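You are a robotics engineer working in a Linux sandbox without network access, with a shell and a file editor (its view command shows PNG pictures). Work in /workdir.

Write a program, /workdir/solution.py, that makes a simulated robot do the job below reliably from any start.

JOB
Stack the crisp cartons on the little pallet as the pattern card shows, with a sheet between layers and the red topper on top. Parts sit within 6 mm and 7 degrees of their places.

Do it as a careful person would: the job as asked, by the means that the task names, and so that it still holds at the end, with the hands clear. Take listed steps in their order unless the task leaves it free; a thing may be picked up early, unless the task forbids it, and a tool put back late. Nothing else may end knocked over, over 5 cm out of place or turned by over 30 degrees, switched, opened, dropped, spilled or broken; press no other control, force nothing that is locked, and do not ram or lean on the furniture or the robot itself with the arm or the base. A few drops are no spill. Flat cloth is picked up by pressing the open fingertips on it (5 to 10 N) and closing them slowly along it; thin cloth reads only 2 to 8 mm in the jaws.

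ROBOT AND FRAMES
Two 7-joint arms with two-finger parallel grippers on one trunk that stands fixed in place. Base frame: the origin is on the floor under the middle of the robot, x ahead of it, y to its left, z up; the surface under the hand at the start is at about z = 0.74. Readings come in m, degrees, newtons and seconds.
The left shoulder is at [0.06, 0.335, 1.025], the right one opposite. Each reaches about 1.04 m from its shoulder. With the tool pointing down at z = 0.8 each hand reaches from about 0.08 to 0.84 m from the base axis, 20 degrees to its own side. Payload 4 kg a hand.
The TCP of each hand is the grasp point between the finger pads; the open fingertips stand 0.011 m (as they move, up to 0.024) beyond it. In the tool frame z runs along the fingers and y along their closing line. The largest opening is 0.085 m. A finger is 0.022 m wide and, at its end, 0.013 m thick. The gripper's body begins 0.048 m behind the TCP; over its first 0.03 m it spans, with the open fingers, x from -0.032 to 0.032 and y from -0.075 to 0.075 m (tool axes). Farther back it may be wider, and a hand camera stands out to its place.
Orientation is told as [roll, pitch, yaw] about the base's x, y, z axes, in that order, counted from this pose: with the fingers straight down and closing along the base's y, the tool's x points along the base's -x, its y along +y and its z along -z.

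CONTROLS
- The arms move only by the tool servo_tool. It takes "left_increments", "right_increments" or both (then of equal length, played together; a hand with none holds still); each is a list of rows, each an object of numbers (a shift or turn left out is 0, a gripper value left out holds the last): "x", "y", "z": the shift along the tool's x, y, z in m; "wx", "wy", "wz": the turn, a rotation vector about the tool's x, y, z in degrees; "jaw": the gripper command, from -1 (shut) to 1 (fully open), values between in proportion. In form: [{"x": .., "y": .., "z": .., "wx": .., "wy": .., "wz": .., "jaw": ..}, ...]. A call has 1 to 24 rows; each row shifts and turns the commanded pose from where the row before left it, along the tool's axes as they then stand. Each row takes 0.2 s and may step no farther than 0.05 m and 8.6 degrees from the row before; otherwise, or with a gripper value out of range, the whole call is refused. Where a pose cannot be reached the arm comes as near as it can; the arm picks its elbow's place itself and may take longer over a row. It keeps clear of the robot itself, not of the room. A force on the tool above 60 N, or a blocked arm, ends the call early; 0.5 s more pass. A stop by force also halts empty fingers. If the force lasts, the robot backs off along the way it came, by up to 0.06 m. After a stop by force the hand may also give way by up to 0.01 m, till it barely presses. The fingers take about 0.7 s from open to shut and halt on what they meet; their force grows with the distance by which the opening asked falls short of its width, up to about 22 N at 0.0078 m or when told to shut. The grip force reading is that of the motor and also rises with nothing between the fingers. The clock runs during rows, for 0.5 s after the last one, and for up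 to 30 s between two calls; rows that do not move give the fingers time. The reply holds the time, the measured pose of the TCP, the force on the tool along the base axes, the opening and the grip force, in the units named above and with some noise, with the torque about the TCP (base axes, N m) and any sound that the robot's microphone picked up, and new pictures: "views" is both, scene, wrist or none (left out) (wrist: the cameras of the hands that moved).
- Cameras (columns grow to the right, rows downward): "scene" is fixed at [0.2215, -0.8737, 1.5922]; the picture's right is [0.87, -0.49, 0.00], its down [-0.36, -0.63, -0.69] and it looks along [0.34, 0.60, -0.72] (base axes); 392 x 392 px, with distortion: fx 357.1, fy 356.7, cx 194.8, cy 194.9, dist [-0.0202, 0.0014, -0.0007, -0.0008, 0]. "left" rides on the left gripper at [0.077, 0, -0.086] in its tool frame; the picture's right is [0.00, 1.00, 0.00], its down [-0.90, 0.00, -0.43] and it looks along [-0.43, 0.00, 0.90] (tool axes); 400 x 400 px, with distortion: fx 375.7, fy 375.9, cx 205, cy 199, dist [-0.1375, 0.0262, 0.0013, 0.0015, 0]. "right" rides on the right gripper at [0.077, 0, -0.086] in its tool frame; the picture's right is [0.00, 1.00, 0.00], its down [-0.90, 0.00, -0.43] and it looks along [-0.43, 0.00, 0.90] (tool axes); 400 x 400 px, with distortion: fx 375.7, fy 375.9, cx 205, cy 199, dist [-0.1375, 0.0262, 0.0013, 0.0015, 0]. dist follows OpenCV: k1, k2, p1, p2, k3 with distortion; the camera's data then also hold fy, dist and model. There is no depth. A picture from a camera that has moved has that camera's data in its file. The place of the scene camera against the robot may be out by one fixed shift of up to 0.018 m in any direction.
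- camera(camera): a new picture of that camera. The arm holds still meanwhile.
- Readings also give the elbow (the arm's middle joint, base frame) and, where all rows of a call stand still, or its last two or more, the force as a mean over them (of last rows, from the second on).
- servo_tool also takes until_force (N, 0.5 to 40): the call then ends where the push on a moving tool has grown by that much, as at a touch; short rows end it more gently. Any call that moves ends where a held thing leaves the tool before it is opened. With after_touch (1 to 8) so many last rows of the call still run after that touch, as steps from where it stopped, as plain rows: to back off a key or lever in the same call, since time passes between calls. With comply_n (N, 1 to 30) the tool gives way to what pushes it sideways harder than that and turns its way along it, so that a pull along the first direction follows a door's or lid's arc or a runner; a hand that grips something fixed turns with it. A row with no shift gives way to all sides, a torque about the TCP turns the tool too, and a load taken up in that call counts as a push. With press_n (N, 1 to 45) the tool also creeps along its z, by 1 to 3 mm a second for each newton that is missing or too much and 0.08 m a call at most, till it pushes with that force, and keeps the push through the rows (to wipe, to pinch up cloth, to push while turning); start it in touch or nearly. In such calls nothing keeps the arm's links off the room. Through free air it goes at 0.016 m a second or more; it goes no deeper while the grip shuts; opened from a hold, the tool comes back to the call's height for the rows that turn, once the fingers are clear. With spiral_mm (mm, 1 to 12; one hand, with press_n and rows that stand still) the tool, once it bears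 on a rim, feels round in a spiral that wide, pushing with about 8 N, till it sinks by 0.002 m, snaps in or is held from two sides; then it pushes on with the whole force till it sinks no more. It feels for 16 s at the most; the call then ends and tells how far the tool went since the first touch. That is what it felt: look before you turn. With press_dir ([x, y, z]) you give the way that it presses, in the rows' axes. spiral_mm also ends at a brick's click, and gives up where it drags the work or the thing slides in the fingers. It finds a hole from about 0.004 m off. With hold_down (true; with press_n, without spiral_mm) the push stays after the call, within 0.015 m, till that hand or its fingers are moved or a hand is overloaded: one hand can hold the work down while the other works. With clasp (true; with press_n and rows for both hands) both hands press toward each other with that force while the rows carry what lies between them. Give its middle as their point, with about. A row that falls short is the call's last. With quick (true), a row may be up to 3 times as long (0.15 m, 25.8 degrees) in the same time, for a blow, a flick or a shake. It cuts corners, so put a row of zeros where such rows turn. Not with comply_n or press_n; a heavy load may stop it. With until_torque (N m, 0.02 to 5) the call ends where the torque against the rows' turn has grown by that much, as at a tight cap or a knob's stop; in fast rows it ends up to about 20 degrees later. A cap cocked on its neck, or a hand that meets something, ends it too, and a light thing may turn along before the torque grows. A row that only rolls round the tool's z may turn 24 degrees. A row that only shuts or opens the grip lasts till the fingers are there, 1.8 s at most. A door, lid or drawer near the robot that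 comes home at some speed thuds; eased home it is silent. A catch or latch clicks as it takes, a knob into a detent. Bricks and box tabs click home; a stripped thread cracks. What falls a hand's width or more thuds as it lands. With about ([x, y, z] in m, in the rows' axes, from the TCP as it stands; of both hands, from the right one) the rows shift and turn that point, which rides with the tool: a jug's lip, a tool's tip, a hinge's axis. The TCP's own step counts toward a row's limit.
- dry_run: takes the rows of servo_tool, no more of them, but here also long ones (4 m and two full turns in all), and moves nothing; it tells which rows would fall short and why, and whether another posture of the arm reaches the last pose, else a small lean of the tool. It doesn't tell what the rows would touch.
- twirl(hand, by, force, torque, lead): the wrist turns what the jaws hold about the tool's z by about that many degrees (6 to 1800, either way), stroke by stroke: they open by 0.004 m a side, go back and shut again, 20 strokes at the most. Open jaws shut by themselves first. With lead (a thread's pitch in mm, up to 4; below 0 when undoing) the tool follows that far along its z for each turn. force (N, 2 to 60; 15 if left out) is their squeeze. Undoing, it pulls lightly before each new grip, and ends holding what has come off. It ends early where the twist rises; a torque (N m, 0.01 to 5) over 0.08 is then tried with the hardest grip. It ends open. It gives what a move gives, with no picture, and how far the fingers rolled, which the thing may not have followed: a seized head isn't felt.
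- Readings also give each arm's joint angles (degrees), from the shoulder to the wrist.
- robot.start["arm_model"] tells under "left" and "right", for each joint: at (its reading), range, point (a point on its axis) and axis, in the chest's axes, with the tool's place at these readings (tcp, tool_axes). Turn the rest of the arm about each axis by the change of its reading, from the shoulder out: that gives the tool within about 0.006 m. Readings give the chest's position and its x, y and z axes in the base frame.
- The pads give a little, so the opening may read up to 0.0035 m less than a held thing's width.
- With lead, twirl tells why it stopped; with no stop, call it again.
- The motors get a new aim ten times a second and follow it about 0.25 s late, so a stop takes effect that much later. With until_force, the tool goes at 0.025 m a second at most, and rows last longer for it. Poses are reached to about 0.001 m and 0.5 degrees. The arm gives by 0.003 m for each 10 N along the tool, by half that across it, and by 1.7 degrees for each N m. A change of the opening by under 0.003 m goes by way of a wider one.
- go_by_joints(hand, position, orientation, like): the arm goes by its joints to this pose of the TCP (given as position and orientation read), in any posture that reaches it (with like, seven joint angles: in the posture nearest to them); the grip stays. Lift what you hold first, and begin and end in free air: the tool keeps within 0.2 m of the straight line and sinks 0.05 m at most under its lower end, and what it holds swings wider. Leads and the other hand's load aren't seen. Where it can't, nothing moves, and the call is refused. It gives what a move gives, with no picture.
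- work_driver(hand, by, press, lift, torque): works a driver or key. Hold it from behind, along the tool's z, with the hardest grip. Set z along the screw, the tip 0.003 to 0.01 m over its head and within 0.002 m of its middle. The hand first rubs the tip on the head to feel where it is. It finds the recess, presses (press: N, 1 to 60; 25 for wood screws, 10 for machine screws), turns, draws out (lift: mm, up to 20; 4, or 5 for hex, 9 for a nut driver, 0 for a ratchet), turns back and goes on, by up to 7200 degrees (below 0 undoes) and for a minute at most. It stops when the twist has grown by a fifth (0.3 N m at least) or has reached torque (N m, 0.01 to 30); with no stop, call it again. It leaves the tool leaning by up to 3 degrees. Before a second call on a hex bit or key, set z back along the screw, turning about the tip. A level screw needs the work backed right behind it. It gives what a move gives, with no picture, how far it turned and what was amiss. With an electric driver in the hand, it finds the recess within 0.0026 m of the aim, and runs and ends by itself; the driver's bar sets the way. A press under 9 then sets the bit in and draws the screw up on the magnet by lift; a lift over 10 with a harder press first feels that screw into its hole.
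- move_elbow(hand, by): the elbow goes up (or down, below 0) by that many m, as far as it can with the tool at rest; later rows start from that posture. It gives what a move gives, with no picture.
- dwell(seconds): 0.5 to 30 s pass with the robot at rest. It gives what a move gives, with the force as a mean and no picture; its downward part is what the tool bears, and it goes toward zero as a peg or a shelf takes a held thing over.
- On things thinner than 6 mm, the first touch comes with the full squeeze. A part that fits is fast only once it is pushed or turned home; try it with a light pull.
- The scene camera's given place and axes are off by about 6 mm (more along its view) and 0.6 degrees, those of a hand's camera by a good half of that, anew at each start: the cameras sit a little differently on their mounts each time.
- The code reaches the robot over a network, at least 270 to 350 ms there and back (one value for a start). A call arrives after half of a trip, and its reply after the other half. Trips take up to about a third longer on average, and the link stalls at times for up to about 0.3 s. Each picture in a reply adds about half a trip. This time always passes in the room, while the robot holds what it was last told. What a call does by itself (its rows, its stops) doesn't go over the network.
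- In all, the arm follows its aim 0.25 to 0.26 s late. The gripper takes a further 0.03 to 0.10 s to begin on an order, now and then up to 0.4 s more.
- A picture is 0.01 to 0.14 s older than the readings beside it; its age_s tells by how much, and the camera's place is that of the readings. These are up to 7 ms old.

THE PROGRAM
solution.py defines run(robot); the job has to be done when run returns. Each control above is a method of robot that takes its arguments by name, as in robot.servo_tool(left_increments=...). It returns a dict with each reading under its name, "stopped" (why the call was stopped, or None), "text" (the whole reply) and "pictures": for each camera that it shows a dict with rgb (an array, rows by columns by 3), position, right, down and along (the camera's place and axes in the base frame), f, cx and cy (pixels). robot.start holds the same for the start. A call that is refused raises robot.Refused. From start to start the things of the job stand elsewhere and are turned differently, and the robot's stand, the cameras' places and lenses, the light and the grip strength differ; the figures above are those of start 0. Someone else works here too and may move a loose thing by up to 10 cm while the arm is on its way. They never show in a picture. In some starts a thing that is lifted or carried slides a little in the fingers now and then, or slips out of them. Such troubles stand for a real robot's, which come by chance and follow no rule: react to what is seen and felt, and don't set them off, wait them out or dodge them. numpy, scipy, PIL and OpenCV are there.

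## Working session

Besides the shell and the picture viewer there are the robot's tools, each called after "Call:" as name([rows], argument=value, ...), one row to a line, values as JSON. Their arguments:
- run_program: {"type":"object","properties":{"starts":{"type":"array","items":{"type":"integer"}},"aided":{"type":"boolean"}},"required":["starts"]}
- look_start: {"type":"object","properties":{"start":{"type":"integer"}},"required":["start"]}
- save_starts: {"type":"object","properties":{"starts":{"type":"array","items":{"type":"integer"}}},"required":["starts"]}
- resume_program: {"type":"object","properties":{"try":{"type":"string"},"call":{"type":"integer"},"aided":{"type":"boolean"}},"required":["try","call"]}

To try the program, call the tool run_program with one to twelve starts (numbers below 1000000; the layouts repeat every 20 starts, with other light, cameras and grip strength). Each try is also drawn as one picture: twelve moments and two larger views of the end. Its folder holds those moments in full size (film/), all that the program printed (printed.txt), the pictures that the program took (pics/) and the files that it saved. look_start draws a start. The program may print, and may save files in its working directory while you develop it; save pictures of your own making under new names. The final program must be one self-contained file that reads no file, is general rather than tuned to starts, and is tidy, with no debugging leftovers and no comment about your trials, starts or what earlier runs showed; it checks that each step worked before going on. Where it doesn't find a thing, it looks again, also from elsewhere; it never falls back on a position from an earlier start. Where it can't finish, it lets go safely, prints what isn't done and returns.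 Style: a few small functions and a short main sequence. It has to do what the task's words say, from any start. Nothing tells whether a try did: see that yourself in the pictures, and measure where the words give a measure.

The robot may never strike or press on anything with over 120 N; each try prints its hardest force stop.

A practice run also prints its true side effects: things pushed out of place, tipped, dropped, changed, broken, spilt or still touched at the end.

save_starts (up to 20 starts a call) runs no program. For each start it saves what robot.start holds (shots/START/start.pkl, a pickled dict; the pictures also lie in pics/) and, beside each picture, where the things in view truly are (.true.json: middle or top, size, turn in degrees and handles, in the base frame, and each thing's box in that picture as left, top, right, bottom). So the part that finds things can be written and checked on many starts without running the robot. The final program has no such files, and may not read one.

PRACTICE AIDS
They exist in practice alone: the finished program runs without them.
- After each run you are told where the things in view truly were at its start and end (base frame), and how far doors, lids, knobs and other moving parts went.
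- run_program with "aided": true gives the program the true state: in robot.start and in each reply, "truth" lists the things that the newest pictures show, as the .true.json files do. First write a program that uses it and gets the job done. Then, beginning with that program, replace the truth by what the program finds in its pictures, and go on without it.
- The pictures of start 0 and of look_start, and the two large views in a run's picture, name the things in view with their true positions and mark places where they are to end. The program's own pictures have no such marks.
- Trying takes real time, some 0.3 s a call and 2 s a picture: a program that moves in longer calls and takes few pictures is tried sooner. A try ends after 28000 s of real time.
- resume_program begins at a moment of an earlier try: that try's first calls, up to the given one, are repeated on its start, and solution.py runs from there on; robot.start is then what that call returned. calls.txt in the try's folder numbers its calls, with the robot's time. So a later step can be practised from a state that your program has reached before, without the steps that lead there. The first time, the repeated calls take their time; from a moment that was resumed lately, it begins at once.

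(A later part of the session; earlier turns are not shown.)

```bash
cd /workdir; cat src/a_geom.py src/b_vision.py
```

```text
"""Stack the crisp cartons on the pallet as the pattern card shows.

Everything is found with the hand cameras: colours give rough places, and a fit of each thing's
edges gives exact ones (and the error of the cameras' mounts). Lengths are in m, angles in degrees.
"""
import itertools
from collections import namedtuple
from contextlib import suppress
from functools import lru_cache, partial

import cv2
import numpy as np
from scipy import ndimage
from scipy.optimize import differential_evolution, linear_sum_assignment
from scipy.spatial.transform import Rotation

TABLE = 0.74
CARTON = np.array([0.1036, 0.0494, 0.066])
SHEET = np.array([0.158, 0.158, 0.003])
PALLET_HEIGHT = 0.032
RACK_HEIGHT = 0.04
TOPPER_PLATE = 0.0203
TOPPER_HEIGHT = 0.071
SKIRT = 0.0185    # how far the topper slips down over the top layer

# The pattern card: pinwheels of four, bottom to top; the middle one is mirrored.
LAYERS = (("orange", 1), ("green", -1), ("blue", 1))
COLOURS = tuple(colour for colour, _ in LAYERS)
PINWHEEL = (0.0275, 0.0548)

# Boxes (middle, size) in each thing's own frame.
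SHAPES = {colour: [((0, 0, 0), CARTON)] for colour in COLOURS}
SHAPES["sheet"] = [((0, 0, 0), SHEET)]
SHAPES["pallet"] = [((0, 0.0355 * i, 0), (0.170, 0.028, 0)) for i in range(-2, 3)]
SHAPES["rack"] = [((0, y, RACK_HEIGHT / 2), (0.16, 0.006, RACK_HEIGHT)) for y in (-0.035, -0.025, 0.025, 0.035)]
SHAPES["topper"] = [((0, 0, TOPPER_PLATE / 2), (0.172, 0.172, TOPPER_PLATE)),
                    ((0, 0, (TOPPER_HEIGHT + TOPPER_PLATE) / 2),
                     (0.140, 0.014, TOPPER_HEIGHT - TOPPER_PLATE))]

FINGERS_DOWN = np.diag([-1.0, 1.0, -1.0, 1.0])


# ---------------------------------------------------------------- geometry

def frame(x=0.0, y=0.0, z=0.0, roll=0.0, pitch=0.0, yaw=0.0):
    matrix = np.eye(4)
    matrix[:3, :3] = Rotation.from_euler("xyz", [roll, pitch, yaw], degrees=True).as_matrix()
    matrix[:3, 3] = x, y, z
    return matrix


def angles(matrix):
    return Rotation.from_matrix(matrix[:3, :3]).as_euler("xyz", degrees=True)


def inv(matrix):
    return np.linalg.inv(matrix)


def apply(matrix, points):
    return np.asarray(points) @ matrix[:3, :3].T + matrix[:3, 3]


def nudged(matrix, twist):
    """The frame after a shift and a turn (radians) along its own axes."""
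    step = frame(*twist[:3])
    step[:3, :3] = Rotation.from_rotvec(twist[3:]).as_matrix()
    return matrix @ step


def shifted(matrix, x=0.0, y=0.0, z=0.0):
    return frame(x, y, z) @ matrix


def backed(tool, way):
    return tool @ frame(z=-way)


def boxes_at(pose, shape):
    """Boxes as (frame, half size)."""
    boxes = []
    for middle, size in shape:
        at = pose.copy()
        at[:3, 3] = apply(pose, middle)
        boxes.append((at, np.array(size) / 2))
    return boxes


def box_edges(shape, spacing):
    """Short pieces of all edges of these boxes: middles, spans and the ways their faces look."""
    middles, spans, faces = [], [], []
    for middle, size in shape:
        for axis in np.flatnonzero(size):
            count = int(np.ceil(size[axis] / spacing))
            steps = [np.unique([-side / 2, side / 2]) for side in size]
            steps[axis] = ((np.arange(count) + 0.5) / count - 0.5) * size[axis]
            for point in itertools.product(*steps):
                middles.append(np.add(middle, point))
                spans.append(np.eye(3)[axis] * size[axis] / count)
                faces.append(np.where(np.less(point, 0), -1, 1) * (np.arange(3) != axis))
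    return np.array(middles), np.array(spans), np.array(faces)


def box_faces(size, spacing):
    """Patches of a box's faces: their middles, and their outward normals times their areas."""
    middles, areas = [], []
    for axis, side in itertools.product(range(3), (-1, 1)):
        counts = np.where(np.arange(3) == axis, 1, np.ceil(np.divide(size, spacing)))
        steps = [((np.arange(count) + 0.5) / count - 0.5) * length for count, length in zip(counts, size)]
        steps[axis] = [side * size[axis] / 2]
        middles += itertools.product(*steps)
        areas += [side * np.eye(3)[axis] * np.prod(size / counts) / size[axis]] * int(counts.prod())
    return np.array(middles), np.array(areas)


def distance(points, boxes):
    """Distance of each point from the nearest box, below zero inside."""
    nearest = np.full(np.shape(points)[:-1], 1.0)
    for at, half in boxes:
        out = np.abs((points - at[:3, 3]) @ at[:3, :3]) - half
        gap = np.linalg.norm(np.maximum(out, 0), axis=-1) + np.minimum(out.max(-1), 0)
        nearest = np.minimum(nearest, gap)
    return nearest


def hidden(eye, points, boxes, grow):
    """Which points lie behind one of the boxes, seen from the eye."""
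    result = np.zeros(len(points), bool)
    rays = points - eye
    end = 1 - 4 * max(grow, 0) / np.linalg.norm(rays, axis=1)
    for at, half in boxes:
        start = ((eye - at[:3, 3]) @ at[:3, :3])[:, None]
        rate = at[:3, :3].T @ rays.T + 1e-12
        reach = np.maximum(half + grow, 0)[:, None]
        one, other = (-reach - start) / rate, (reach - start) / rate
        enter, leave = np.minimum(one, other).max(0), np.maximum(one, other).min(0)
        result |= (enter < leave) & (enter < end) & (leave > 0)
    return result


def fingertip(opening):
    """How far the fingertips stand beyond the TCP."""
    return np.sqrt(0.0575 ** 2 - (opening / 2 - 0.0055) ** 2) - 0.033


def finger_shape(opening):
    tip, shape = fingertip(opening), []
    for side in (-1, 1):
        shape += [((0, side * (opening / 2 + 0.0065), tip - 0.019), (0.022, 0.013, 0.038)),
                  ((0, side * (opening / 2 + 0.018), tip - 0.067), (0.038, 0.032, 0.054))]
    return shape


def hand_shape(opening):
    return finger_shape(opening) + [
        ((0, 0, -0.095), (0.076, 0.130, 0.070)),        # gripper body
        ((0, 0, -0.240), (0.096, 0.096, 0.240)),        # wrist
        ((0.072, 0, -0.096), (0.064, 0.036, 0.048)),    # camera
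        ((0.060, 0, -0.152), (0.040, 0.096, 0.036)),    # housing above the camera
        ((-0.048, 0, -0.100), (0.024, 0.030, 0.040))]   # plug


EDGES = {kind: box_edges(shape, 0.012) for kind, shape in SHAPES.items()}


class Thing:
    def __init__(self, kind, pose):
        self.kind, self.pose = kind, pose
        self.shape = SHAPES[kind]
        self.tried = []    # the grips that have been tried on it

    @property
    def place(self):
        return self.pose[:3, 3]

    def boxes(self):
        return boxes_at(self.pose, self.shape)

    def edges(self):
        return apply(self.pose, EDGES[self.kind][0])


def boxes_of(things, but=None):
    return [box for thing in things if thing is not but for box in thing.boxes()]


# ---------------------------------------------------------------- seeing

# Hue, saturation and brightness (against the table's) after white balance.
TINTS = {"orange": ((9, 26), (0.30, 1), (0.2, 9)), "green": ((95, 190), (0.16, 1), (0.15, 9)),
         "blue": ((200, 235), (0.25, 1), (0.15, 9)), "band": ((150, 200), (0.16, 1), (0.15, 9)),
         "topper": ((-12, 8), (0.40, 1), (0.2, 9)), "sheet": ((23, 34), (0.34, 0.58), (0.2, 1.15)),
         "pallet": ((27, 50), (0.12, 0.42), (0.85, 9))}
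EDGE_CONTRAST = 3.0
STILL_THERE = 0.58                         # the share of a known thing's edges that must be borne out
BLANK = 0.05                               # the busyness under which a surface bears no print
SLIDE = (0.025, 0.002, 0.03, 0, 0.5, 0)    # how far a held thing is followed (m and radians)
BENCH = ((0.12, 0.82), (-0.85, 0.55))      # the part of the table that is searched
CELL = 0.003
FINGER_ROW = 300                           # below it, the open fingers take up much of the picture


class Camera:
    """A hand camera: its place on the tool, and what is learnt of its mount's error and its colour of grey."""

    def __init__(self, place):
        self.place, self.mount = place, np.eye(4)
        self.greys = []

    def learn_grey(self, rgb):
        pixels = rgb[:240:4, ::4].reshape(-1, 3) + 1.0
        top = pixels.max(1)
        grey = pixels[(pixels.min(1) > 0.5 * top) & (top > 110) & (top < 254)]
        if len(self.greys) < 8 and len(grey) > 500:
            self.greys.append(np.median(grey, axis=0))

    @property
    def grey(self):
        return np.median(self.greys, axis=0) if self.greys else np.full(3, 190.0)


class View:
    """One picture of a hand camera."""

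    def __init__(self, picture, camera, tool, opening):
        self.camera, self.tool, self.lens = camera, tool, picture
        self.rgb = cv2.GaussianBlur(np.float32(picture["rgb"]), (0, 0), 0.7)
        self.given = frame(*apply(tool, camera.place))
        self.given[:3, :3] = np.transpose([picture[axis] for axis in ("right", "down", "along")])
        self.fingers = boxes_at(tool, finger_shape(opening))
        self.masks = {}
        camera.learn_grey(self.rgb)

    @property
    def pose(self):
        return self.given @ self.camera.mount

    def project(self, points):
        local = apply(inv(self.pose), points)
        depth = np.maximum(local[..., 2], 1e-3)
        x, y = np.clip(local[..., 0] / depth, -1.2, 1.2), np.clip(local[..., 1] / depth, -1.2, 1.2)
        k1, k2, p1, p2, k3 = self.lens["dist"]
        r2 = x * x + y * y
        radial = 1 + r2 * (k1 + r2 * (k2 + r2 * k3))
        u = x * radial + 2 * p1 * x * y + p2 * (r2 + 2 * x * x)
        v = y * radial + 2 * p2 * x * y + p1 * (r2 + 2 * y * y)
        return np.stack([self.lens["f"] * u + self.lens["cx"],
                         self.lens["fy"] * v + self.lens["cy"]], -1)

    def shows(self, points, obstacles=()):
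        pixels, eye = self.project(points), self.pose[:3, 3]
        seen = ((pixels > 4) & (pixels < np.array(self.rgb.shape[1::-1]) - 5)).all(1)
        low = seen & (pixels[:, 1] > self.lens["cy"])
        seen[low] = ~hidden(eye, 2 * points[low] - eye, self.fingers, 0.001)
        seen[seen] = ~hidden(eye, points[seen], obstacles, 0.0007)
        return seen

    def tinted(self, name):
        """Where the picture has this tint, or may have it under a glare that cuts off red and green."""
        low, high = np.transpose(TINTS[name])
        cut, found = self.rgb > 248, False
        for glare in (0, 0.12, 0.24):
            hsv = cv2.cvtColor(np.float32(self.rgb * (1 + cut * (glare, glare / 2, 0)) / self.camera.grey),
                               cv2.COLOR_RGB2HSV)
            hsv[..., 0] = (hsv[..., 0] + 30) % 360 - 30
            found = found | ((hsv >= low) & (hsv <= high)).all(-1)
        return found & ~cut.all(-1)

    def mask(self, kind):
        """Where the picture has this kind's colour; a carton's print counts as carton."""
        if kind not in self.masks:
            mask = self.tinted(kind)
            if kind in COLOURS:
                mask = ndimage.binary_closing(np.pad(mask | self.tinted("band"), 3, "edge"),
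                                              iterations=2)[3:-3, 3:-3]
                mask = ndimage.binary_fill_holes(mask)
            elif kind == "sheet":
                mask = ndimage.maximum_filter(mask, 3)    # seen edge-on, it is only a line
            self.masks[kind] = np.float32(mask)
        return self.masks[kind]


def sample(image, pixels):
    flat = np.float32(pixels).reshape(-1, 2)
    padded = np.pad(flat, ((0, 512 - len(flat) % 512), (0, 0))).reshape(-1, 512, 2)
    values = cv2.remap(image, padded, None, cv2.INTER_LINEAR, borderMode=cv2.BORDER_REPLICATE)
    return values.reshape(-1, *image.shape[2:])[:len(flat)].reshape(*pixels.shape[:-1], *image.shape[2:])


def visible_edges(thing, view, obstacles):
    middles, spans, faces = EDGES[thing.kind]
    rays = apply(inv(thing.pose), view.pose[:3, 3]) - middles
    middles, spans = apply(thing.pose, middles), spans @ thing.pose[:3, :3].T
    keep = view.shows(middles) & ((rays * faces).max(1) > 0.07 * np.linalg.norm(rays, axis=1))
    if thing.kind == "sheet":
        keep &= middles[:, 2] > TABLE + RACK_HEIGHT
    keep[keep] = ~hidden(view.pose[:3, 3], middles[keep], thing.boxes(), -0.0002)
    for end in (-0.35, 0.35):
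        keep[keep] = view.shows((middles + end * spans)[keep], obstacles)
    keep &= np.linalg.norm(view.project(middles + spans) - view.project(middles), axis=1) > 3
    return middles[keep], spans[keep]


def edge_offsets(view, middles, spans, reach):
    """Normals of the edge pieces in the picture, and how far along them a real edge lies."""
    along = view.project(middles[:, None] + np.linspace(-0.35, 0.35, 5)[:, None] * spans[:, None])
    normals = (along[:, -1] - along[:, 0]) @ [[0, 1], [-1, 0]]
    normals /= np.linalg.norm(normals, axis=1, keepdims=True)
    steps = np.arange(-reach - 1, reach + 1.1, 0.5)
    profile = sample(view.rgb, along[:, :, None] + steps[:, None] * normals[:, None, None]).mean(1)
    slope = np.linalg.norm(profile[:, 2:] - profile[:, :-2], axis=-1)
    before, here, after, steps = slope[:, :-2], slope[:, 1:-1], slope[:, 2:], steps[2:-2]
    peaks = (here >= before) & (here > after) & (here > EDGE_CONTRAST)
    best = (np.arange(len(here)), (peaks * np.sqrt(here) * np.exp(-(steps / reach) ** 2)).argmax(1))
    fine = (after - before)[best] / np.maximum((2 * here - before - after)[best], 1e-6)
    return normals, np.where(peaks[best], steps[best[1]] + 0.25 * fine, np.nan)


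def edge_equations(thing, view, obstacles, reach):
    """Offsets of the edges, and their change with a nudge of the thing and of the camera."""
    middles, spans = visible_edges(thing, view, obstacles)
    if len(middles) == 0:
        return np.zeros(0), np.zeros((0, 6)), np.zeros((0, 6))
    zoom = max(1, 0.25 / np.linalg.norm(view.pose[:3, 3] - thing.place))
    normals, offsets = edge_offsets(view, middles, spans, round(2 * reach * zoom) / 2)
    normals, offsets = normals / zoom, offsets / zoom
    moved = view.project(middles[:, None] + 1e-5 * np.eye(3)) - view.project(middles)[:, None]
    pull = np.einsum("nij,nj->ni", moved, normals) / 1e-5
    rates = []
    for pose in (thing.pose, view.pose):
        local = pull @ pose[:3, :3]
        rates.append(np.hstack([local, np.cross(apply(inv(pose), middles), local)]))
    return offsets, rates[0], -rates[1]


def resting(thing):
    """The nudges that keep a thing on its support: two shifts and a turn about the vertical."""
    axes = thing.pose[:3, :3]
    return np.transpose([[*axes[0], 0, 0, 0], [*axes[1], 0, 0, 0], [0, 0, 0, *axes[2]]])


def gripped(thing):
    """The nudges that the fingers leave to a held thing."""
    return np.eye(6)[:, [0, 1, 2, 4]]


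def free(thing):
    return np.eye(6)


def sideways(thing):
    """The shift by which the fingers give way."""
    return np.eye(6)[:, [1]]


def fit(things, views, others=(), reaches=(6, 4, 3, 2, 2), freedom=resting, cameras=()):
    """Move the things (and the cameras' mounts) till their edges match the pictures."""
    for reach in reaches:
        ways = [freedom(thing) for thing in things]
        starts = np.cumsum([0] + [way.shape[1] for way in ways] + [6] * len(cameras))
< truncated lines 361-371 >
...index(view.camera)]
                    row[:, first:first + 6] = by_camera
                rows.append(row[np.isfinite(offset)])
                offsets.append(offset[np.isfinite(offset)])
        step = np.split(robust_solve(np.vstack(rows), np.concatenate(offsets), reach / 4), starts[1:])
        for thing, way, part in zip(things, ways, step):
            thing.pose = nudged(thing.pose, way @ part)
        for camera, part in zip(cameras, step[len(things):]):
            camera.mount = nudged(camera.mount, part)


def silhouette(view, things):
    covered = np.zeros(view.rgb.shape[:2], np.float32)
    for thing in things:
        points = thing.edges()
        if view.shows(points).any():
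            cv2.fillConvexPoly(covered, cv2.convexHull(np.int32(view.project(points) + 0.5)), 1)
    return covered


def aim(camera, cartons, views):
    """Turns the camera's mount till the cartons' outlines fall on their colours."""
    scores, reach = 0, 18
    for view, colour in itertools.product(views, COLOURS):
        if view.camera is camera:
            model = silhouette(view, [thing for thing in cartons if thing.kind == colour])
            scores += cv2.matchTemplate(view.mask(colour), model[reach:-reach, reach:-reach], cv2.TM_CCORR)
    down, right = np.subtract(np.unravel_index(scores.argmax(), scores.shape), reach) / views[0].lens["f"]
    camera.mount = nudged(camera.mount, (0, 0, 0, down, -right, 0))


def robust_solve(rows, offsets, scale):
    step, damping = np.zeros(rows.shape[1]), 2000 * np.eye(rows.shape[1])
    for width in (4 * scale, 2 * scale, scale, scale):
        weighted = rows.T / (1 + ((offsets - rows @ step) / width) ** 2)
        step = np.linalg.solve(weighted @ rows + damping, weighted @ offsets)
    return step


def support(thing, views, others):
    """The visible edge pieces that the pictures bear out: their lead over the rest, and their share."""
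    if thing.kind == "sheet" and len(views) > 1 and blankness(thing, views, others) < 0.25:
        return -np.inf, 0
    obstacles = boxes_of(others, but=thing)
    offsets = np.concatenate([edge_equations(thing, view, obstacles, 2.5)[0] for view in views])
    hits = np.sum(np.abs(np.nan_to_num(offsets, nan=9)) < 1.3)
    return 2 * hits - len(offsets), hits / max(len(offsets), 10)


def busyness(view, lines):
    """How much the colour changes from point to point along each of these lines."""
    shades = np.log(sample(view.rgb, view.project(lines)) + 10)
    return np.linalg.norm(np.diff(shades, axis=1), axis=-1).mean(1)


def blankness(sheet, views, others):
    """The share of the sheet's face that is seen to be blank, less the share seen to bear print."""
    grid = np.meshgrid(np.linspace(-0.06, 0.06, 48), np.linspace(-0.06, 0.06, 7), 0)
    lines = apply(sheet.pose, np.stack(grid, -1).reshape(-1, 16, 3))
    obstacles, votes = boxes_of(others, but=sheet), np.zeros(len(lines))
    for view in views:
        ray = view.pose[:3, 3] - sheet.place
        seen = view.shows(lines[:, ::5].reshape(-1, 3), obstacles).reshape(-1, 4).all(1)
        votes += seen * np.sign(BLANK - busyness(view, lines)) * (ray @ sheet.pose[:3, 2]) ** 2 / (ray @ ray)
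    return np.sign(votes).mean()


def edge_field(view):
    """How clearly the picture has an edge near each pixel, and which way (as a doubled angle)."""
    dx, dy = (cv2.Sobel(view.rgb, -1, *order) / 8 for order in ((1, 0), (0, 1)))
    field = np.dstack([(dx * dx - dy * dy).sum(-1), 2 * (dx * dy).sum(-1)])
    return cv2.GaussianBlur(field / ((dx * dx + dy * dy).sum(-1, keepdims=True) + 30), (0, 0), 2.5)


def after_nudges(thing, points, twists):
    """Where these points of the thing would be after each of the nudges."""
    return apply(thing.pose, points @ Rotation.from_rotvec(-twists[:, 3:]).as_matrix() + twists[:, None, :3])


def edge_matches(thing, views, others, twists):
    """How well the thing's edges match the pictures after each of these nudges."""
    scores = np.zeros(len(twists))
    for view in views:
        middles, spans = visible_edges(thing, view, boxes_of(others, but=thing))
        if len(middles):
            ends = [apply(inv(thing.pose), middles + end * spans) for end in (0, 0.1)]
            here, ahead = (view.project(after_nudges(thing, end, twists)) for end in ends)
            across = 2 * np.arctan2(*np.moveaxis(ahead - here, -1, 0))
            field = sample(edge_field(view), here)
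            scores += (field[..., 0] * np.cos(across) - field[..., 1] * np.sin(across)).sum(1)
    return scores


def locate(thing, views, others, freedom=resting, spread=(0.02, 0.02, 0.3)):
    """Fits the thing, if need be after a search round its supposed pose.

    Gives the share of its visible edges that the pictures bear out."""
    others = [other for other in others if other is not thing]

    def trial(pose):
        twin = Thing(thing.kind, pose)
        fit([twin], views, others, (4, 3, 2, 2), freedom)
        return *support(twin, views, others), twin.pose

    trials = [trial(thing.pose)]
    if trials[0][0] < 22 or trials[0][1] < 0.85:
        nudges = np.random.default_rng(0).uniform(-1, 1, (12000 // len(views), len(spread)))
        twists = nudges * spread @ freedom(thing).T
        scores = edge_matches(thing, views, others, twists)
        for _ in range(6 if len(views) < 3 else 2):
            best = scores.argmax()
            trials.append(trial(nudged(thing.pose, twists[best])))
            scores[np.abs(nudges - nudges[best])[:, [0, -2, -1]].max(1) < 0.15] = -np.inf
    _, share, thing.pose = max(trials, key=lambda result: result[0])
    return share


def print_of(view, blur):
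    """The picture's print, without slow changes of light and sheen."""
    return cv2.GaussianBlur(view.rgb, (0, 0), blur) - cv2.GaussianBlur(view.rgb, (0, 0), 3 * blur)


def match_print(thing, points, then, pixels, now, scales):
    """Searches ever more finely for the pose at which these points look as those pixels did then."""
    twin, random, centre = Thing(thing.kind, thing.pose), np.random.default_rng(0), points.mean(0)
    for scale in scales:
        twists = random.uniform(-scale, scale, (5000 if scale == 1 else 500, 6)) * SLIDE
        twists[0] = 0
        twists[:, :3] += centre - Rotation.from_rotvec(twists[:, 3:]).apply(centre)
        known = sample(print_of(then, 2 + 7 * scale), pixels)
        seen = sample(print_of(now, 2 + 7 * scale), now.project(after_nudges(twin, points, twists)))
        known, seen = known - known.mean(0), seen - seen.mean(1, keepdims=True)
        alike = (known * seen).sum((1, 2)) / np.sqrt((known ** 2).sum() * (seen ** 2).sum((1, 2)) + 1)
        twin.pose = nudged(twin.pose, twists[alike.argmax()])
    return alike.max(), twin.pose


def follow_slide(thing, then, pose_then, now):
    """Moves a held thing till its print looks now as it did then. Gives how alike they are."""
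    middle, size = thing.shape[-1]
    grid = np.meshgrid(np.linspace(-0.44, 0.44, 36), np.linspace(-0.37, 0.37, 16), 0.5)
    points = middle + np.stack(grid, -1).reshape(-1, 3) * size
    pixels = then.project(apply(pose_then, points))
    shown = np.maximum(pixels, now.project(apply(thing.pose, points)))[:, 1] < 350
    matches = []
    for coarsest in (3, 1, 0):
        matches.append(match_print(thing, points[shown], then, pixels[shown], now, 0.6 ** np.arange(coarsest, 8)))
        if matches[-1][0] > 0.95:
            break
    alike, thing.pose = max(matches, key=lambda match: match[0])
    return alike


def follow_edges(thing, then, pose_then, now):
    """Moves a held thing without print as its edges have moved. Gives how well they fit now."""
    first = Thing(thing.kind, pose_then)
    locate(first, [then], [], gripped, (0.004, 0.003, 0.004, 0.03))
    bias = inv(pose_then) @ first.pose
    thing.pose = thing.pose @ bias
    fit([thing], [now], [], (8, 5), sideways)
    share = locate(thing, [now], [], gripped, (0.02, 0.001, 0.025, 0.3))
    thing.pose = thing.pose @ inv(bias)
    return share


def bench_grid(height):
    xs, ys = (np.arange(low, high, CELL) for low, high in BENCH)
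    return np.stack(np.meshgrid(xs, ys, [height], indexing="ij"), -1)[:, :, 0]


def colour_map(kind, views, height, others):
    """On a level plane over the bench: the share of the views that see this kind's colour."""
    grid = bench_grid(height)
    points = grid.reshape(-1, 3)
    votes, voters = np.zeros(len(points)), np.zeros(len(points))
    tall = [(at, half) for at, half in boxes_of(others)
            if at[2, 3] + np.abs(at[2, :3]) @ half > height + 0.01]
    for view in views:
        seen = view.shows(points, tall)
        votes[seen] += sample(view.mask(kind), view.project(points[seen]))
        voters += seen
    return np.float32((votes / (voters + 0.1)) ** 2).reshape(grid.shape[:2])


def outline_kernel(thing):
    """Positive on the thing's footprint, negative on a rim round it."""
    span = np.arange(-45, 46) * CELL
    points = np.stack(np.meshgrid(span, span, [0], indexing="ij"), -1)[:, :, 0]
    columns = [(shifted(at, z=-at[2, 3]), half + np.abs(at[2, :3])) for at, half in thing.boxes()]
    gap = distance(points, columns)
    inside, rim = gap < CELL / 2, (gap >= CELL / 2) & (gap < 0.014)
    return np.float32(inside / inside.sum() - rim / rim.sum())


def guesses(kind, lie, height, views, others, count):
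    """The likeliest places for a thing that lies like this, by its colour at this height."""
    colours, yaws = colour_map(kind, views, height, others), np.arange(0, 180, 5)
    scores = np.array([cv2.filter2D(colours, -1, outline_kernel(Thing(kind, frame(yaw=yaw) @ lie)),
                                    borderType=cv2.BORDER_CONSTANT) for yaw in yaws])
    best, found = scores.max(0), []
    best[distance(bench_grid(height), boxes_of(others)) < 0.002] = 0
    while len(found) < count and best.max() > 0.15:
        i, j = np.unravel_index(best.argmax(), best.shape)
        at = frame(BENCH[0][0] + i * CELL, BENCH[1][0] + j * CELL, yaw=yaws[scores[:, i, j].argmax()])
        found.append(Thing(kind, at @ lie))
        best[distance(bench_grid(height), found[-1].boxes()) < 0.024] = 0
    return found


def evidence(kind, view, others):
    """For each pixel: whether it speaks for a further thing of this kind, and how far one can see."""
    score = view.mask(kind) * (2 - 0.9 * silhouette(view, [other for other in others if other.kind == kind])) - 1
    score[[0, -1]] = score[:, [0, -1]] = score[FINGER_ROW:] = 0
    eye = view.pose[:3, 3]
    depths = [np.where(silhouette(view, [other]), np.linalg.norm(other.place - eye), 2) for other in others]
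    return cv2.GaussianBlur(score, (0, 0), 1.5, borderType=cv2.BORDER_REPLICATE), np.float32(np.min(depths, 0))


def apparent_sizes(view, points, areas):
    rays = view.pose[:3, 3] - points
    return np.maximum((rays * areas).sum(-1), 0) / (rays * rays).sum(-1) ** 1.5


def coverage(thing, scored, obstacles, twists):
    """The sum of the pixels' scores within the thing's outline, after each of these nudges."""
    middle, size = thing.shape[0]
    patches, areas = box_faces(size, max(size) / 5)
    points = after_nudges(thing, patches + middle, twists)
    areas = after_nudges(thing, patches + middle + areas, twists) - points
    total = 10 * np.minimum(np.minimum(points[..., 2] - TABLE, distance(points, obstacles)).min(1), 0)
    for view, score, depth in scored:
        pixels = view.project(points)
        seen = np.linalg.norm(points - view.pose[:3, 3], axis=-1) < sample(depth, pixels)
        total += (apparent_sizes(view, points, areas) * sample(score, pixels) * seen).sum(1)
    return total


def strays(kind, views, others, count):
    """The likeliest poses for a thing that has fallen and may lie in any way."""
    scored = [(view, *evidence(kind, view, others)) for view in views]
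    grid = np.stack([bench_grid(height)[::4, ::4] for height in TABLE + np.arange(0.01, 0.26, 0.012)])
    seen = sum(sample(score, view.project(grid)) for view, score, _ in scored)
    likely = ndimage.gaussian_filter(np.maximum(seen, 0) * (distance(grid, boxes_of(others)) > 0), 2)
    for seed in range(count):
        thing = Thing(kind, frame(*grid.reshape(-1, 3)[likely.argmax()]))
        likely[np.linalg.norm(grid - thing.place, axis=-1) < 0.03] = 0
        near = [entry for entry in scored if entry[0].shows(thing.place + 0.05 * (np.eye(3) - 0.4)).any()]
        obstacles = boxes_of(other for other in others if np.linalg.norm(other.place - thing.place) < 0.17)
        best = differential_evolution(
            lambda twists: -coverage(thing, near, obstacles, twists.T), [(-0.06, 0.06)] * 3 + [(-1.7, 1.7)] * 3,
            maxiter=30, popsize=25, recombination=0.9, mutation=(0.3, 0.9), tol=0, polish=False,
            seed=seed, updating="deferred", vectorized=True)
        pose = nudged(thing.pose, best.x)
        if pose[2, 2] < 0:
            pose = pose @ frame(z=2 * thing.shape[0][0][2], roll=180)
        for turn in (frame(), frame(roll=90) if kind in COLOURS else frame(yaw=90)):
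            find = Thing(kind, pose @ turn)
            fit([find], views, others, (10, 8, 6, 5), free)
            yield locate(find, views, others, free, (0.008,) * 3 + (0.1,) * 3), find


def lettering(carton, views, others):
    """Above zero if the carton's bold name is where it should be: on its top and high on its sides."""
    along, across = np.linspace(-0.025, 0.025, 20)[:, None] * (1, 0, 0), np.linspace(-1, 1, 5)[:, None, None]
    strips = {1: np.vstack([0.005 * across + height for height in (0.0155, -0.0155)]) * (0, 0, 1),
              2: 0.015 * across * (0, 1, 0)}
    total = 0
    for view, axis, side in itertools.product(views, strips, (-1, 1)):
        normal = side * np.eye(3)[axis]
        lines = apply(carton.pose, along + strips[axis] + normal * CARTON / 2)
        ray = apply(inv(carton.pose), view.pose[:3, 3]) - normal * CARTON / 2
        facing = ray @ normal / np.linalg.norm(ray) - 0.3
        if facing > 0 and view.shows(lines.reshape(-1, 3), boxes_of(others, but=carton)).all():
            busy = busyness(view, lines) + 0.001
            ratio = busy[:5].mean() / busy[5:].mean() if axis == 1 else (busy.mean() / BLANK) ** side
            total += np.log(ratio) * (facing / (ray @ ray)) ** 2
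    return total


def still_there(thing, views, others):
    """Whether the pictures bear out a known thing; its pose is brought up to date."""
    for _ in range(6):
        before, share = thing.place, locate(thing, views, others)
        if share > 0.9 or np.linalg.norm(thing.place - before) < 0.008:
            break
    if share > STILL_THERE:
        face_up(thing, views, others)
    return share > STILL_THERE


def face_up(thing, views, others):
    """A carton's outline doesn't tell its top from its bottom; its print does."""
    if thing.kind in COLOURS and lettering(thing, views, others) < -1:
        thing.pose = thing.pose @ frame(roll=180)
```

```bash
cd /workdir; cat src/c_motion.py
```

```text
# ---------------------------------------------------------------- moving

WRIST = 0.31              # from the TCP back to the middle of the wrist
UPPER_ARM, FOREARM = 0.4208, 0.3143
REACH = (0.255, 0.730)    # of the wrist from the shoulder
MARGIN = 0.025            # kept round everything on the way
SAG = 0.03                # kept under a load besides
HOVER = 0.06              # over a grip, for a last look
OPEN = 0.085
POSTURE = (-40, 19, -5, 77, 2, 84, 66)    # the joints of a parked arm


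class Mishap(Exception):
    """A step didn't work; the job may go on after another look."""


@lru_cache(maxsize=None)
def hand_points(opening):
    return box_edges(hand_shape(opening), 0.008)[0]


def headroom(points, things):
    """How far these points have to rise to pass over the things and over any stray carton."""
    floor = np.full(len(points), TABLE + CARTON[2])
    for at, half in boxes_of(things):
        top = at[2, 3] + np.abs(at[2, :3]) @ half
        if top > floor.min() + 0.002:
            over = distance(points * (1, 1, 0) + (0, 0, at[2, 3]), [(at, half)]) < MARGIN
            floor[over] = np.maximum(floor[over], top)
    return np.max(floor + MARGIN - points[:, 2])


def rows_through(tools):
    """Rows for servo_tool that lead from the first of these poses straight through the others."""
    rows = []
    for last, tool in zip(tools, tools[1:]):
        step = inv(last) @ tool
        turn = Rotation.from_matrix(step[:3, :3]).as_rotvec(degrees=True)
        count = int(max(np.linalg.norm(step[:3, 3]) / 0.04, np.linalg.norm(turn) / 8.4)) + 1
        for i in range(count):
            shift = Rotation.from_rotvec(-turn * i / count, degrees=True).apply(step[:3, 3])
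            rows.append(dict(zip(("x", "y", "z", "wx", "wy", "wz"), (np.r_[shift, turn] / count).tolist())))
    return rows


class Arm:
    def __init__(self, robot, side):
        self.robot, self.side, self.reading = robot, side, robot.start
        self.sign = 1 if side == "left" else -1
        self.shoulder = np.array([0.06, 0.335 * self.sign, 1.025])
        self.home = frame(0.42, 0.60 * self.sign, 1.08, yaw=150 * self.sign) @ FINGERS_DOWN
        self.camera = Camera(apply(inv(self.tool), robot.start["pictures"][side]["position"]))
        self.asked = OPEN   # the opening last asked for
        self.load = None    # the thing in the fingers
        self.grip = None    # the tool's pose in that thing's frame
        self.taken = None   # the hand's picture of the thing as it was gripped, and its pose then

    @property
    def tool(self):
        position, orientation = (self.reading[f"{self.side}_{name}"] for name in ("position", "orientation"))
        return frame(*position, *orientation) @ FINGERS_DOWN

    @property
    def opening(self):
        return self.reading[f"{self.side}_grip_width"]

    @property
    def holds(self):
        return self.opening > self.asked + 0.0012

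    def bearing(self, tool):
        """The wrist's place from the shoulder, and how far the last joint is wound up (0 to 360)."""
        wrist = apply(tool, (0, 0, -WRIST)) - self.shoulder
        heading = np.degrees(np.arctan2(wrist[1], wrist[0]))
        return wrist, (self.sign * (angles(tool @ FINGERS_DOWN)[2] - heading) + 20) % 360 - 20, heading

    def wrist_joints(self, tool):
        """How far the wrist is bent and rolled at this pose, with the elbow up."""
        wrist = apply(tool, (0, 0, -WRIST)) - self.shoulder
        span = np.linalg.norm(wrist)
        ahead = wrist / span
        down = (ahead * ahead[2] - (0, 0, 1)) / np.hypot(*ahead[:2])
        angle = np.arccos((FOREARM ** 2 + span ** 2 - UPPER_ARM ** 2) / (2 * FOREARM * span))
        x, y, z = (np.cos(angle) * ahead + np.sin(angle) * down) @ tool[:3, :3]
        return np.degrees([np.arctan2(np.hypot(x, y), z), abs(np.arctan2(y, x))])

    def strain(self, tool):
        """0 for a pose that is easy to work at, more near the arm's limits, infinite beyond them."""
        tilt = np.degrees(np.arccos(np.clip(-tool[2, 2], -1, 1)))
        if tilt > 75 or tool[0, 2] < -0.45:
            return np.inf
        wrist, wind, _ = self.bearing(tool)
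        low, high = np.linalg.norm(wrist), np.linalg.norm(wrist + (0, 0, CARTON[2] + MARGIN + SAG))
        at_other_arm = wrist[0] < 0 or np.hypot(wrist[0], wrist[1] + 2 * self.shoulder[1]) < 0.2
        if low < REACH[0] or max(low, high) > REACH[1] or abs(wind - 180) > 145 or at_other_arm:
            return np.inf
        bend, roll = self.wrist_joints(tool)
        if bend > 106 or roll > 150:
            return np.inf
        stretch = max(0, high - 0.67) + max(0, 0.29 - np.hypot(*wrist[:2]))
        return stretch / 0.04 + (roll / 155) ** 6 + (tilt / 24) ** 2

    def outline(self, tool):
        """Points on the hand, and on the load as low as it may come by sliding."""
        points = apply(tool, hand_points(round(self.opening, 3)))
        if self.load:
            points = np.vstack([points, apply(shifted(tool @ inv(self.grip), z=-SAG), EDGES[self.load.kind][0])])
        return points

    def within_reach(self, tool):
        """The pose, drawn in if the arm is too short for it, and turned outward if the wrist can't bend so far."""
        x, y, z = apply(tool, (0, 0, -WRIST)) - self.shoulder
        excess = max(0, 1 - np.sqrt((REACH[1] ** 2 - z * z) / (x * x + y * y)))
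        tool = shifted(tool, -excess * x, -excess * y)
        outward = np.array([y, -x, 0]) @ tool[:3, :3] / np.hypot(x, y)
        turned = (nudged(tool, (0, 0, 0, *angle * outward)) for angle in np.radians(range(0, 50, 2)))
        return next((pose for pose in turned if self.wrist_joints(pose)[0] < 113), tool)

    def swing(self, goal):
        """Poses that lead round the shoulder to the goal."""
        ends = []
        for tool in (self.tool, goal):
            x, y, _ = tool[:3, 3] - self.shoulder
            _, wind, heading = self.bearing(tool)
            ends.append(np.r_[np.hypot(x, y), np.arctan2(y, x), tool[2, 3],
                              angles(tool @ FINGERS_DOWN)[:2], heading + self.sign * wind])
        count = int(max(np.linalg.norm((goal - self.tool)[:3, 3]) / 0.028,
                        np.linalg.norm((ends[1] - ends[0])[3:]) / 8)) + 2
        line, done = np.linspace(*ends, count), np.linspace(0, 1, count)[:, None]
        haste = max(1, abs(ends[1][5] - ends[0][5]) / 90)    # a long turn is made with the fingers down
        line[:, 3:5] = sum(end[3:5] * np.maximum(1 - haste * way, 0) for end, way in zip(ends, (done, 1 - done)))
        return [frame(*self.shoulder[:2] + radius * np.array([np.cos(swing), np.sin(swing)]), *rest) @ FINGERS_DOWN
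                for radius, swing, *rest in line]

    def raised(self, tools, things):
        """These poses, just high enough to clear everything."""
        needed = [tool[2, 3] + max(0, headroom(self.outline(tool), things)) for tool in tools]
        apart = np.abs(np.arange(len(tools)) - np.arange(len(tools))[:, None])
        heights = (needed - 0.025 * np.maximum(apart - 1, 0)).max(1)
        return [self.within_reach(shifted(tool, z=height - tool[2, 3])) for tool, height in zip(tools, heights)]

    def route(self, goal, things):
        """The way to the goal: straight up, and over everything."""
        tools = self.raised(self.swing(goal), things)
        lift = shifted(self.tool, z=min(0.08, tools[0][2, 3] - self.tool[2, 3]))
        return [self.within_reach(lift), *tools]

    def play(self, rows, **options):
        """Runs the rows; gives why they were stopped, if they were."""
        self.reading = self.robot.servo_tool(**{f"{self.side}_increments": rows}, **options)
        if self.load:
            self.load.pose = self.tool @ inv(self.grip)
            if not self.holds:
                lost, self.load = self.load, None
                lost.pose = frame(z=-1)
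                raise Mishap(f"the {lost.kind} part left the fingers")
        return self.reading["stopped"]

    def move(self, *tools):
        while tools:
            rows = np.cumsum([len(rows_through(ends)) for ends in zip((self.tool, *tools), tools)])
            leg = tools[:max(1, np.sum(rows <= 24))]
            tools = tools[len(leg):]
            if self.play(rows_through([self.tool, *leg])):
                raise Mishap("the hand met something on its way")
            if np.linalg.norm((leg[-1] - self.tool)[:3, 3]) > 0.03:
                raise Mishap("the hand doesn't reach its way")

    def settle(self, *tools):
        for _ in range(4):
            self.move(*tools)
            tools, error = tools[-1:], inv(tools[-1]) @ self.tool
            if np.linalg.norm(error[:3, 3]) < 0.0007 and np.abs(angles(error)).max() < 0.5:
                return
        if np.linalg.norm(error[:3, 3]) > 0.003:
            raise Mishap("the hand doesn't reach its place")

    def feel(self, tool, force):
        """Goes slowly to this pose or to a touch; gives the distance that a touch has left."""
        for legs in range(int(np.linalg.norm((tool - self.tool)[:3, 3]) / 0.04) + 1, 0, -1):
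            goal = shifted(tool, *(self.tool - tool)[:3, 3] * (legs - 1) / legs)
            if self.play(rows_through([self.tool, goal]), until_force=force):
                return np.linalg.norm((tool - self.tool)[:3, 3])
        return 0

    def unwind(self):
        """Goes home by the joints, high over the bench, if the arm is in an unusual posture."""
        if np.abs(np.subtract(self.reading[f"{self.side}_joint angles"], POSTURE)).max() > 60:
            with suppress(Mishap, self.robot.Refused):
                self.move(shifted(self.tool, z=max(0, 1.12 - self.tool[2, 3])))
                self.reading = self.robot.go_by_joints(
                    hand=self.side, position=(self.home[:3, 3] + (0, 0, 0.04)).tolist(),
                    orientation=angles(self.home @ FINGERS_DOWN).tolist(), like=list(POSTURE))

    def set_fingers(self, opening):
        self.asked = opening
        if abs(opening - self.opening) > 0.001:
            self.play([{"jaw": 2 * opening / OPEN - 1}, {"x": 0}])

    def look(self):
        self.play([{"x": 0}] * 2, views="wrist")
        return View(self.reading["pictures"][self.side], self.camera, self.tool, self.opening)


# ---------------------------------------------------------------- planning

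DEPTH = 0.010      # of the TCP under the top of what it grips
RELEASE = 0.010    # how much wider than a thing the fingers open to let it go
PLAYS = (0.005, 0.008, 0.012, 0.017, 0.025, 0.05)    # how much wider they may come to grip it
SHIFTS = (0, 0.014, 0.028, 0.040, 0.055, 0.072)      # of a grip from the middle of a thing

# How the fingers may come askew to a fallen sheet: by an angle, and off their middle, to hook one under its edge.
SLANTS = ((0, 0), (20, 0), (40, 0), (20, 0.03), (40, 0.03), (55, 0.029))

# The pose of a grip is the tool's, in the thing's frame.
Grip = namedtuple("Grip", "cost pose width slant offset", defaults=(0, 0))
Plan = namedtuple("Plan", "cost arm thing grip opening place act", defaults=(None, None))


@lru_cache(maxsize=None)
def grips(kind, plain):
    """The ways to grip such a thing; plain ones come from its top, near its middle."""
    middle, size = SHAPES[kind][-1]
    shifts, leans = (SHIFTS[:2], (0, 25)) if plain else (SHIFTS, (0, 25, 45))
    slants = SLANTS if kind == "sheet" and not plain else SLANTS[:1]
    choices = [np.unique([*values, *np.negative(values)], axis=0) for values in (shifts, leans, slants)]
    found = []
    for turn in Rotation.create_group("O").as_matrix().round():
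        side = frame(*middle)
        side[:3, :3] = turn
        length, width, height = np.abs(size @ turn)
        if width < 0.07 and (turn[2, 2] > 0 or kind == "sheet" or not plain):
            found += [Grip(abs(shift) / 0.02 + abs(slant[0]) / 8 + abs(slant[1]) / 0.015,
                           side @ frame(x=shift, z=height / 2 - DEPTH, pitch=lean) @ FINGERS_DOWN, width, *slant)
                      for shift, lean, slant in itertools.product(*choices) if abs(shift) < length / 2 - 0.005]
    return found


def grip_tool(thing, grip):
    square = thing.pose @ grip.pose
    return square @ frame(roll=grip.slant) @ frame(y=grip.offset) if grip.slant else square


def comes_from_above(sheet, grip):
    return np.sign(grip.slant) * (sheet.pose @ grip.pose)[2, 1] > 0.2


def tipping(sheet, grip):
    """Steps that raise a lying sheet about its far edge into the plane of fingers that stand askew to it.

    Gives the tool's pose, the sheet's pose and the angle left between them."""
    square, hinge, way = sheet.pose @ grip.pose, frame(z=SHEET[0] - DEPTH), np.sign(grip.slant)
    if comes_from_above(sheet, grip) and not grip.offset:    # a hooked sheet would slide off
        for left in np.arange(abs(grip.slant) - 10, -1, -10):
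            tipped = square @ hinge @ frame(roll=grip.slant - way * left) @ inv(hinge)
            yield tipped @ frame(roll=way * left), tipped @ inv(grip.pose), left


def around(point, things):
    return [thing for thing in things if np.linalg.norm((thing.place - point)[:2]) < 0.26]


def hand_room(tool, opening, things):
    """The least distance of the hand from the things and the table."""
    near, points = around(apply(tool, (0, 0, -0.08)), things), apply(tool, hand_points(round(opening, 3)))
    edges = np.vstack([np.zeros((1, 3))] + [thing.edges() for thing in near])
    return min(points[:, 2].min() - TABLE, distance(points, boxes_of(near)).min(),
               distance(edges, boxes_at(tool, hand_shape(opening))).min())


def thing_room(thing, place, things):
    """The least distance of the thing, at this place, from what stands beside it."""
    edges = Thing(thing.kind, place).edges()
    floor = edges[:, 2].min() + SKIRT * (thing.kind == "topper") + 0.005
    beside = [other for other in around(place[:3, 3], things) if other.edges()[:, 2].max() > floor]
    return distance(edges, boxes_of(beside, but=thing)).min()


def place_room(plan, grip, things):
    """The least room round the hand and the thing when it is set down."""
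    others = [other for other in things if other is not plan.thing]
    return min(hand_room(plan.place @ grip, plan.grip.width + RELEASE, others),
               thing_room(plan.thing, plan.place, others) + 0.002)


def closing_room(plan, things):
    """The least room round the hand while the fingers shut on a sheet."""
    others = [other for other in things if other is not plan.thing]
    tools = [grip_tool(plan.thing, plan.grip), *(step[0] for step in tipping(plan.thing, plan.grip))]
    openings = np.linspace(plan.opening, plan.grip.width, 3)
    return min(hand_room(tool, opening, others) for tool in tools for opening in openings)


def clearest_lift(arm, things):
    """The shift upward along which the hand and its load keep farthest from the things."""
    others = [other for other in around(arm.load.place, things) if other is not arm.load]

    def room(shift):
        load = Thing(arm.load.kind, shifted(arm.load.pose, *shift))
        gaps = [min(distance(load.edges(), other.boxes()).min(), distance(other.edges(), load.boxes()).min())
                for other in others] + [hand_room(shifted(arm.tool, *shift), arm.opening, others)]
        return np.minimum(gaps, 0.015).sum() - 0.15 * np.abs(shift[:2]).sum()

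    shifts = np.array([(x, y, 0.055) for x, y in itertools.product((0, -0.02, 0.02), repeat=2)])
    return max(shifts, key=lambda shift: sum(room(share * shift) for share in (0.25, 0.5, 1)))


def tightness(room):
    return np.inf if room < 0.0013 else max(0, 0.008 - room) / 0.003


def pickups(arms, thing, choices, things, plays=PLAYS):
    """Those of these grips that an arm reaches and has room for, as plans without a place."""
    found = []
    for grip in choices:
        tool = grip_tool(thing, grip)
        strains = {arm: arm.strain(tool) for arm in arms}
        if min(strains.values()) < np.inf:
            openings = [min(OPEN, grip.width + 2 * abs(grip.offset) + play) for play in plays]
            rooms = [min(hand_room(tool, opening, things), 0.012) for opening in openings]
            cost = grip.cost + tightness(max(rooms)) + 3 * sum(tried is grip for tried in thing.tried)
            found += [Plan(cost + strain, arm, thing, grip, openings[np.argmax(rooms)])
                      for arm, strain in strains.items() if cost + strain < np.inf]
    return found


def best_plan(picks, places, things, act):
    """The cheapest way to go on from one of these pickups to one of these places."""
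    options = [pick._replace(cost=pick.cost + pick.arm.strain(place @ pick.grip.pose), place=place, act=act)
               for pick in picks for place in places]
    best, least = None, np.inf
    for plan in sorted(options, key=lambda plan: plan.cost):
        if plan.cost < least:
            cost = plan.cost + tightness(place_room(plan, plan.grip.pose, things))
            if cost < least:
                best, least = plan._replace(cost=cost), cost
    return best


def least_strain(arms, thing, place):
    """A rough cost of bringing the thing to this place, by reach alone."""
    straight = [grip.pose for grip in grips(thing.kind, True) if grip.cost == 0 and grip.pose[2, 2] < -0.99]
    return min(6, *(sum(min(arm.strain(pose @ grip) for grip in straight) for pose in (thing.pose, place))
                    for arm in arms))
```

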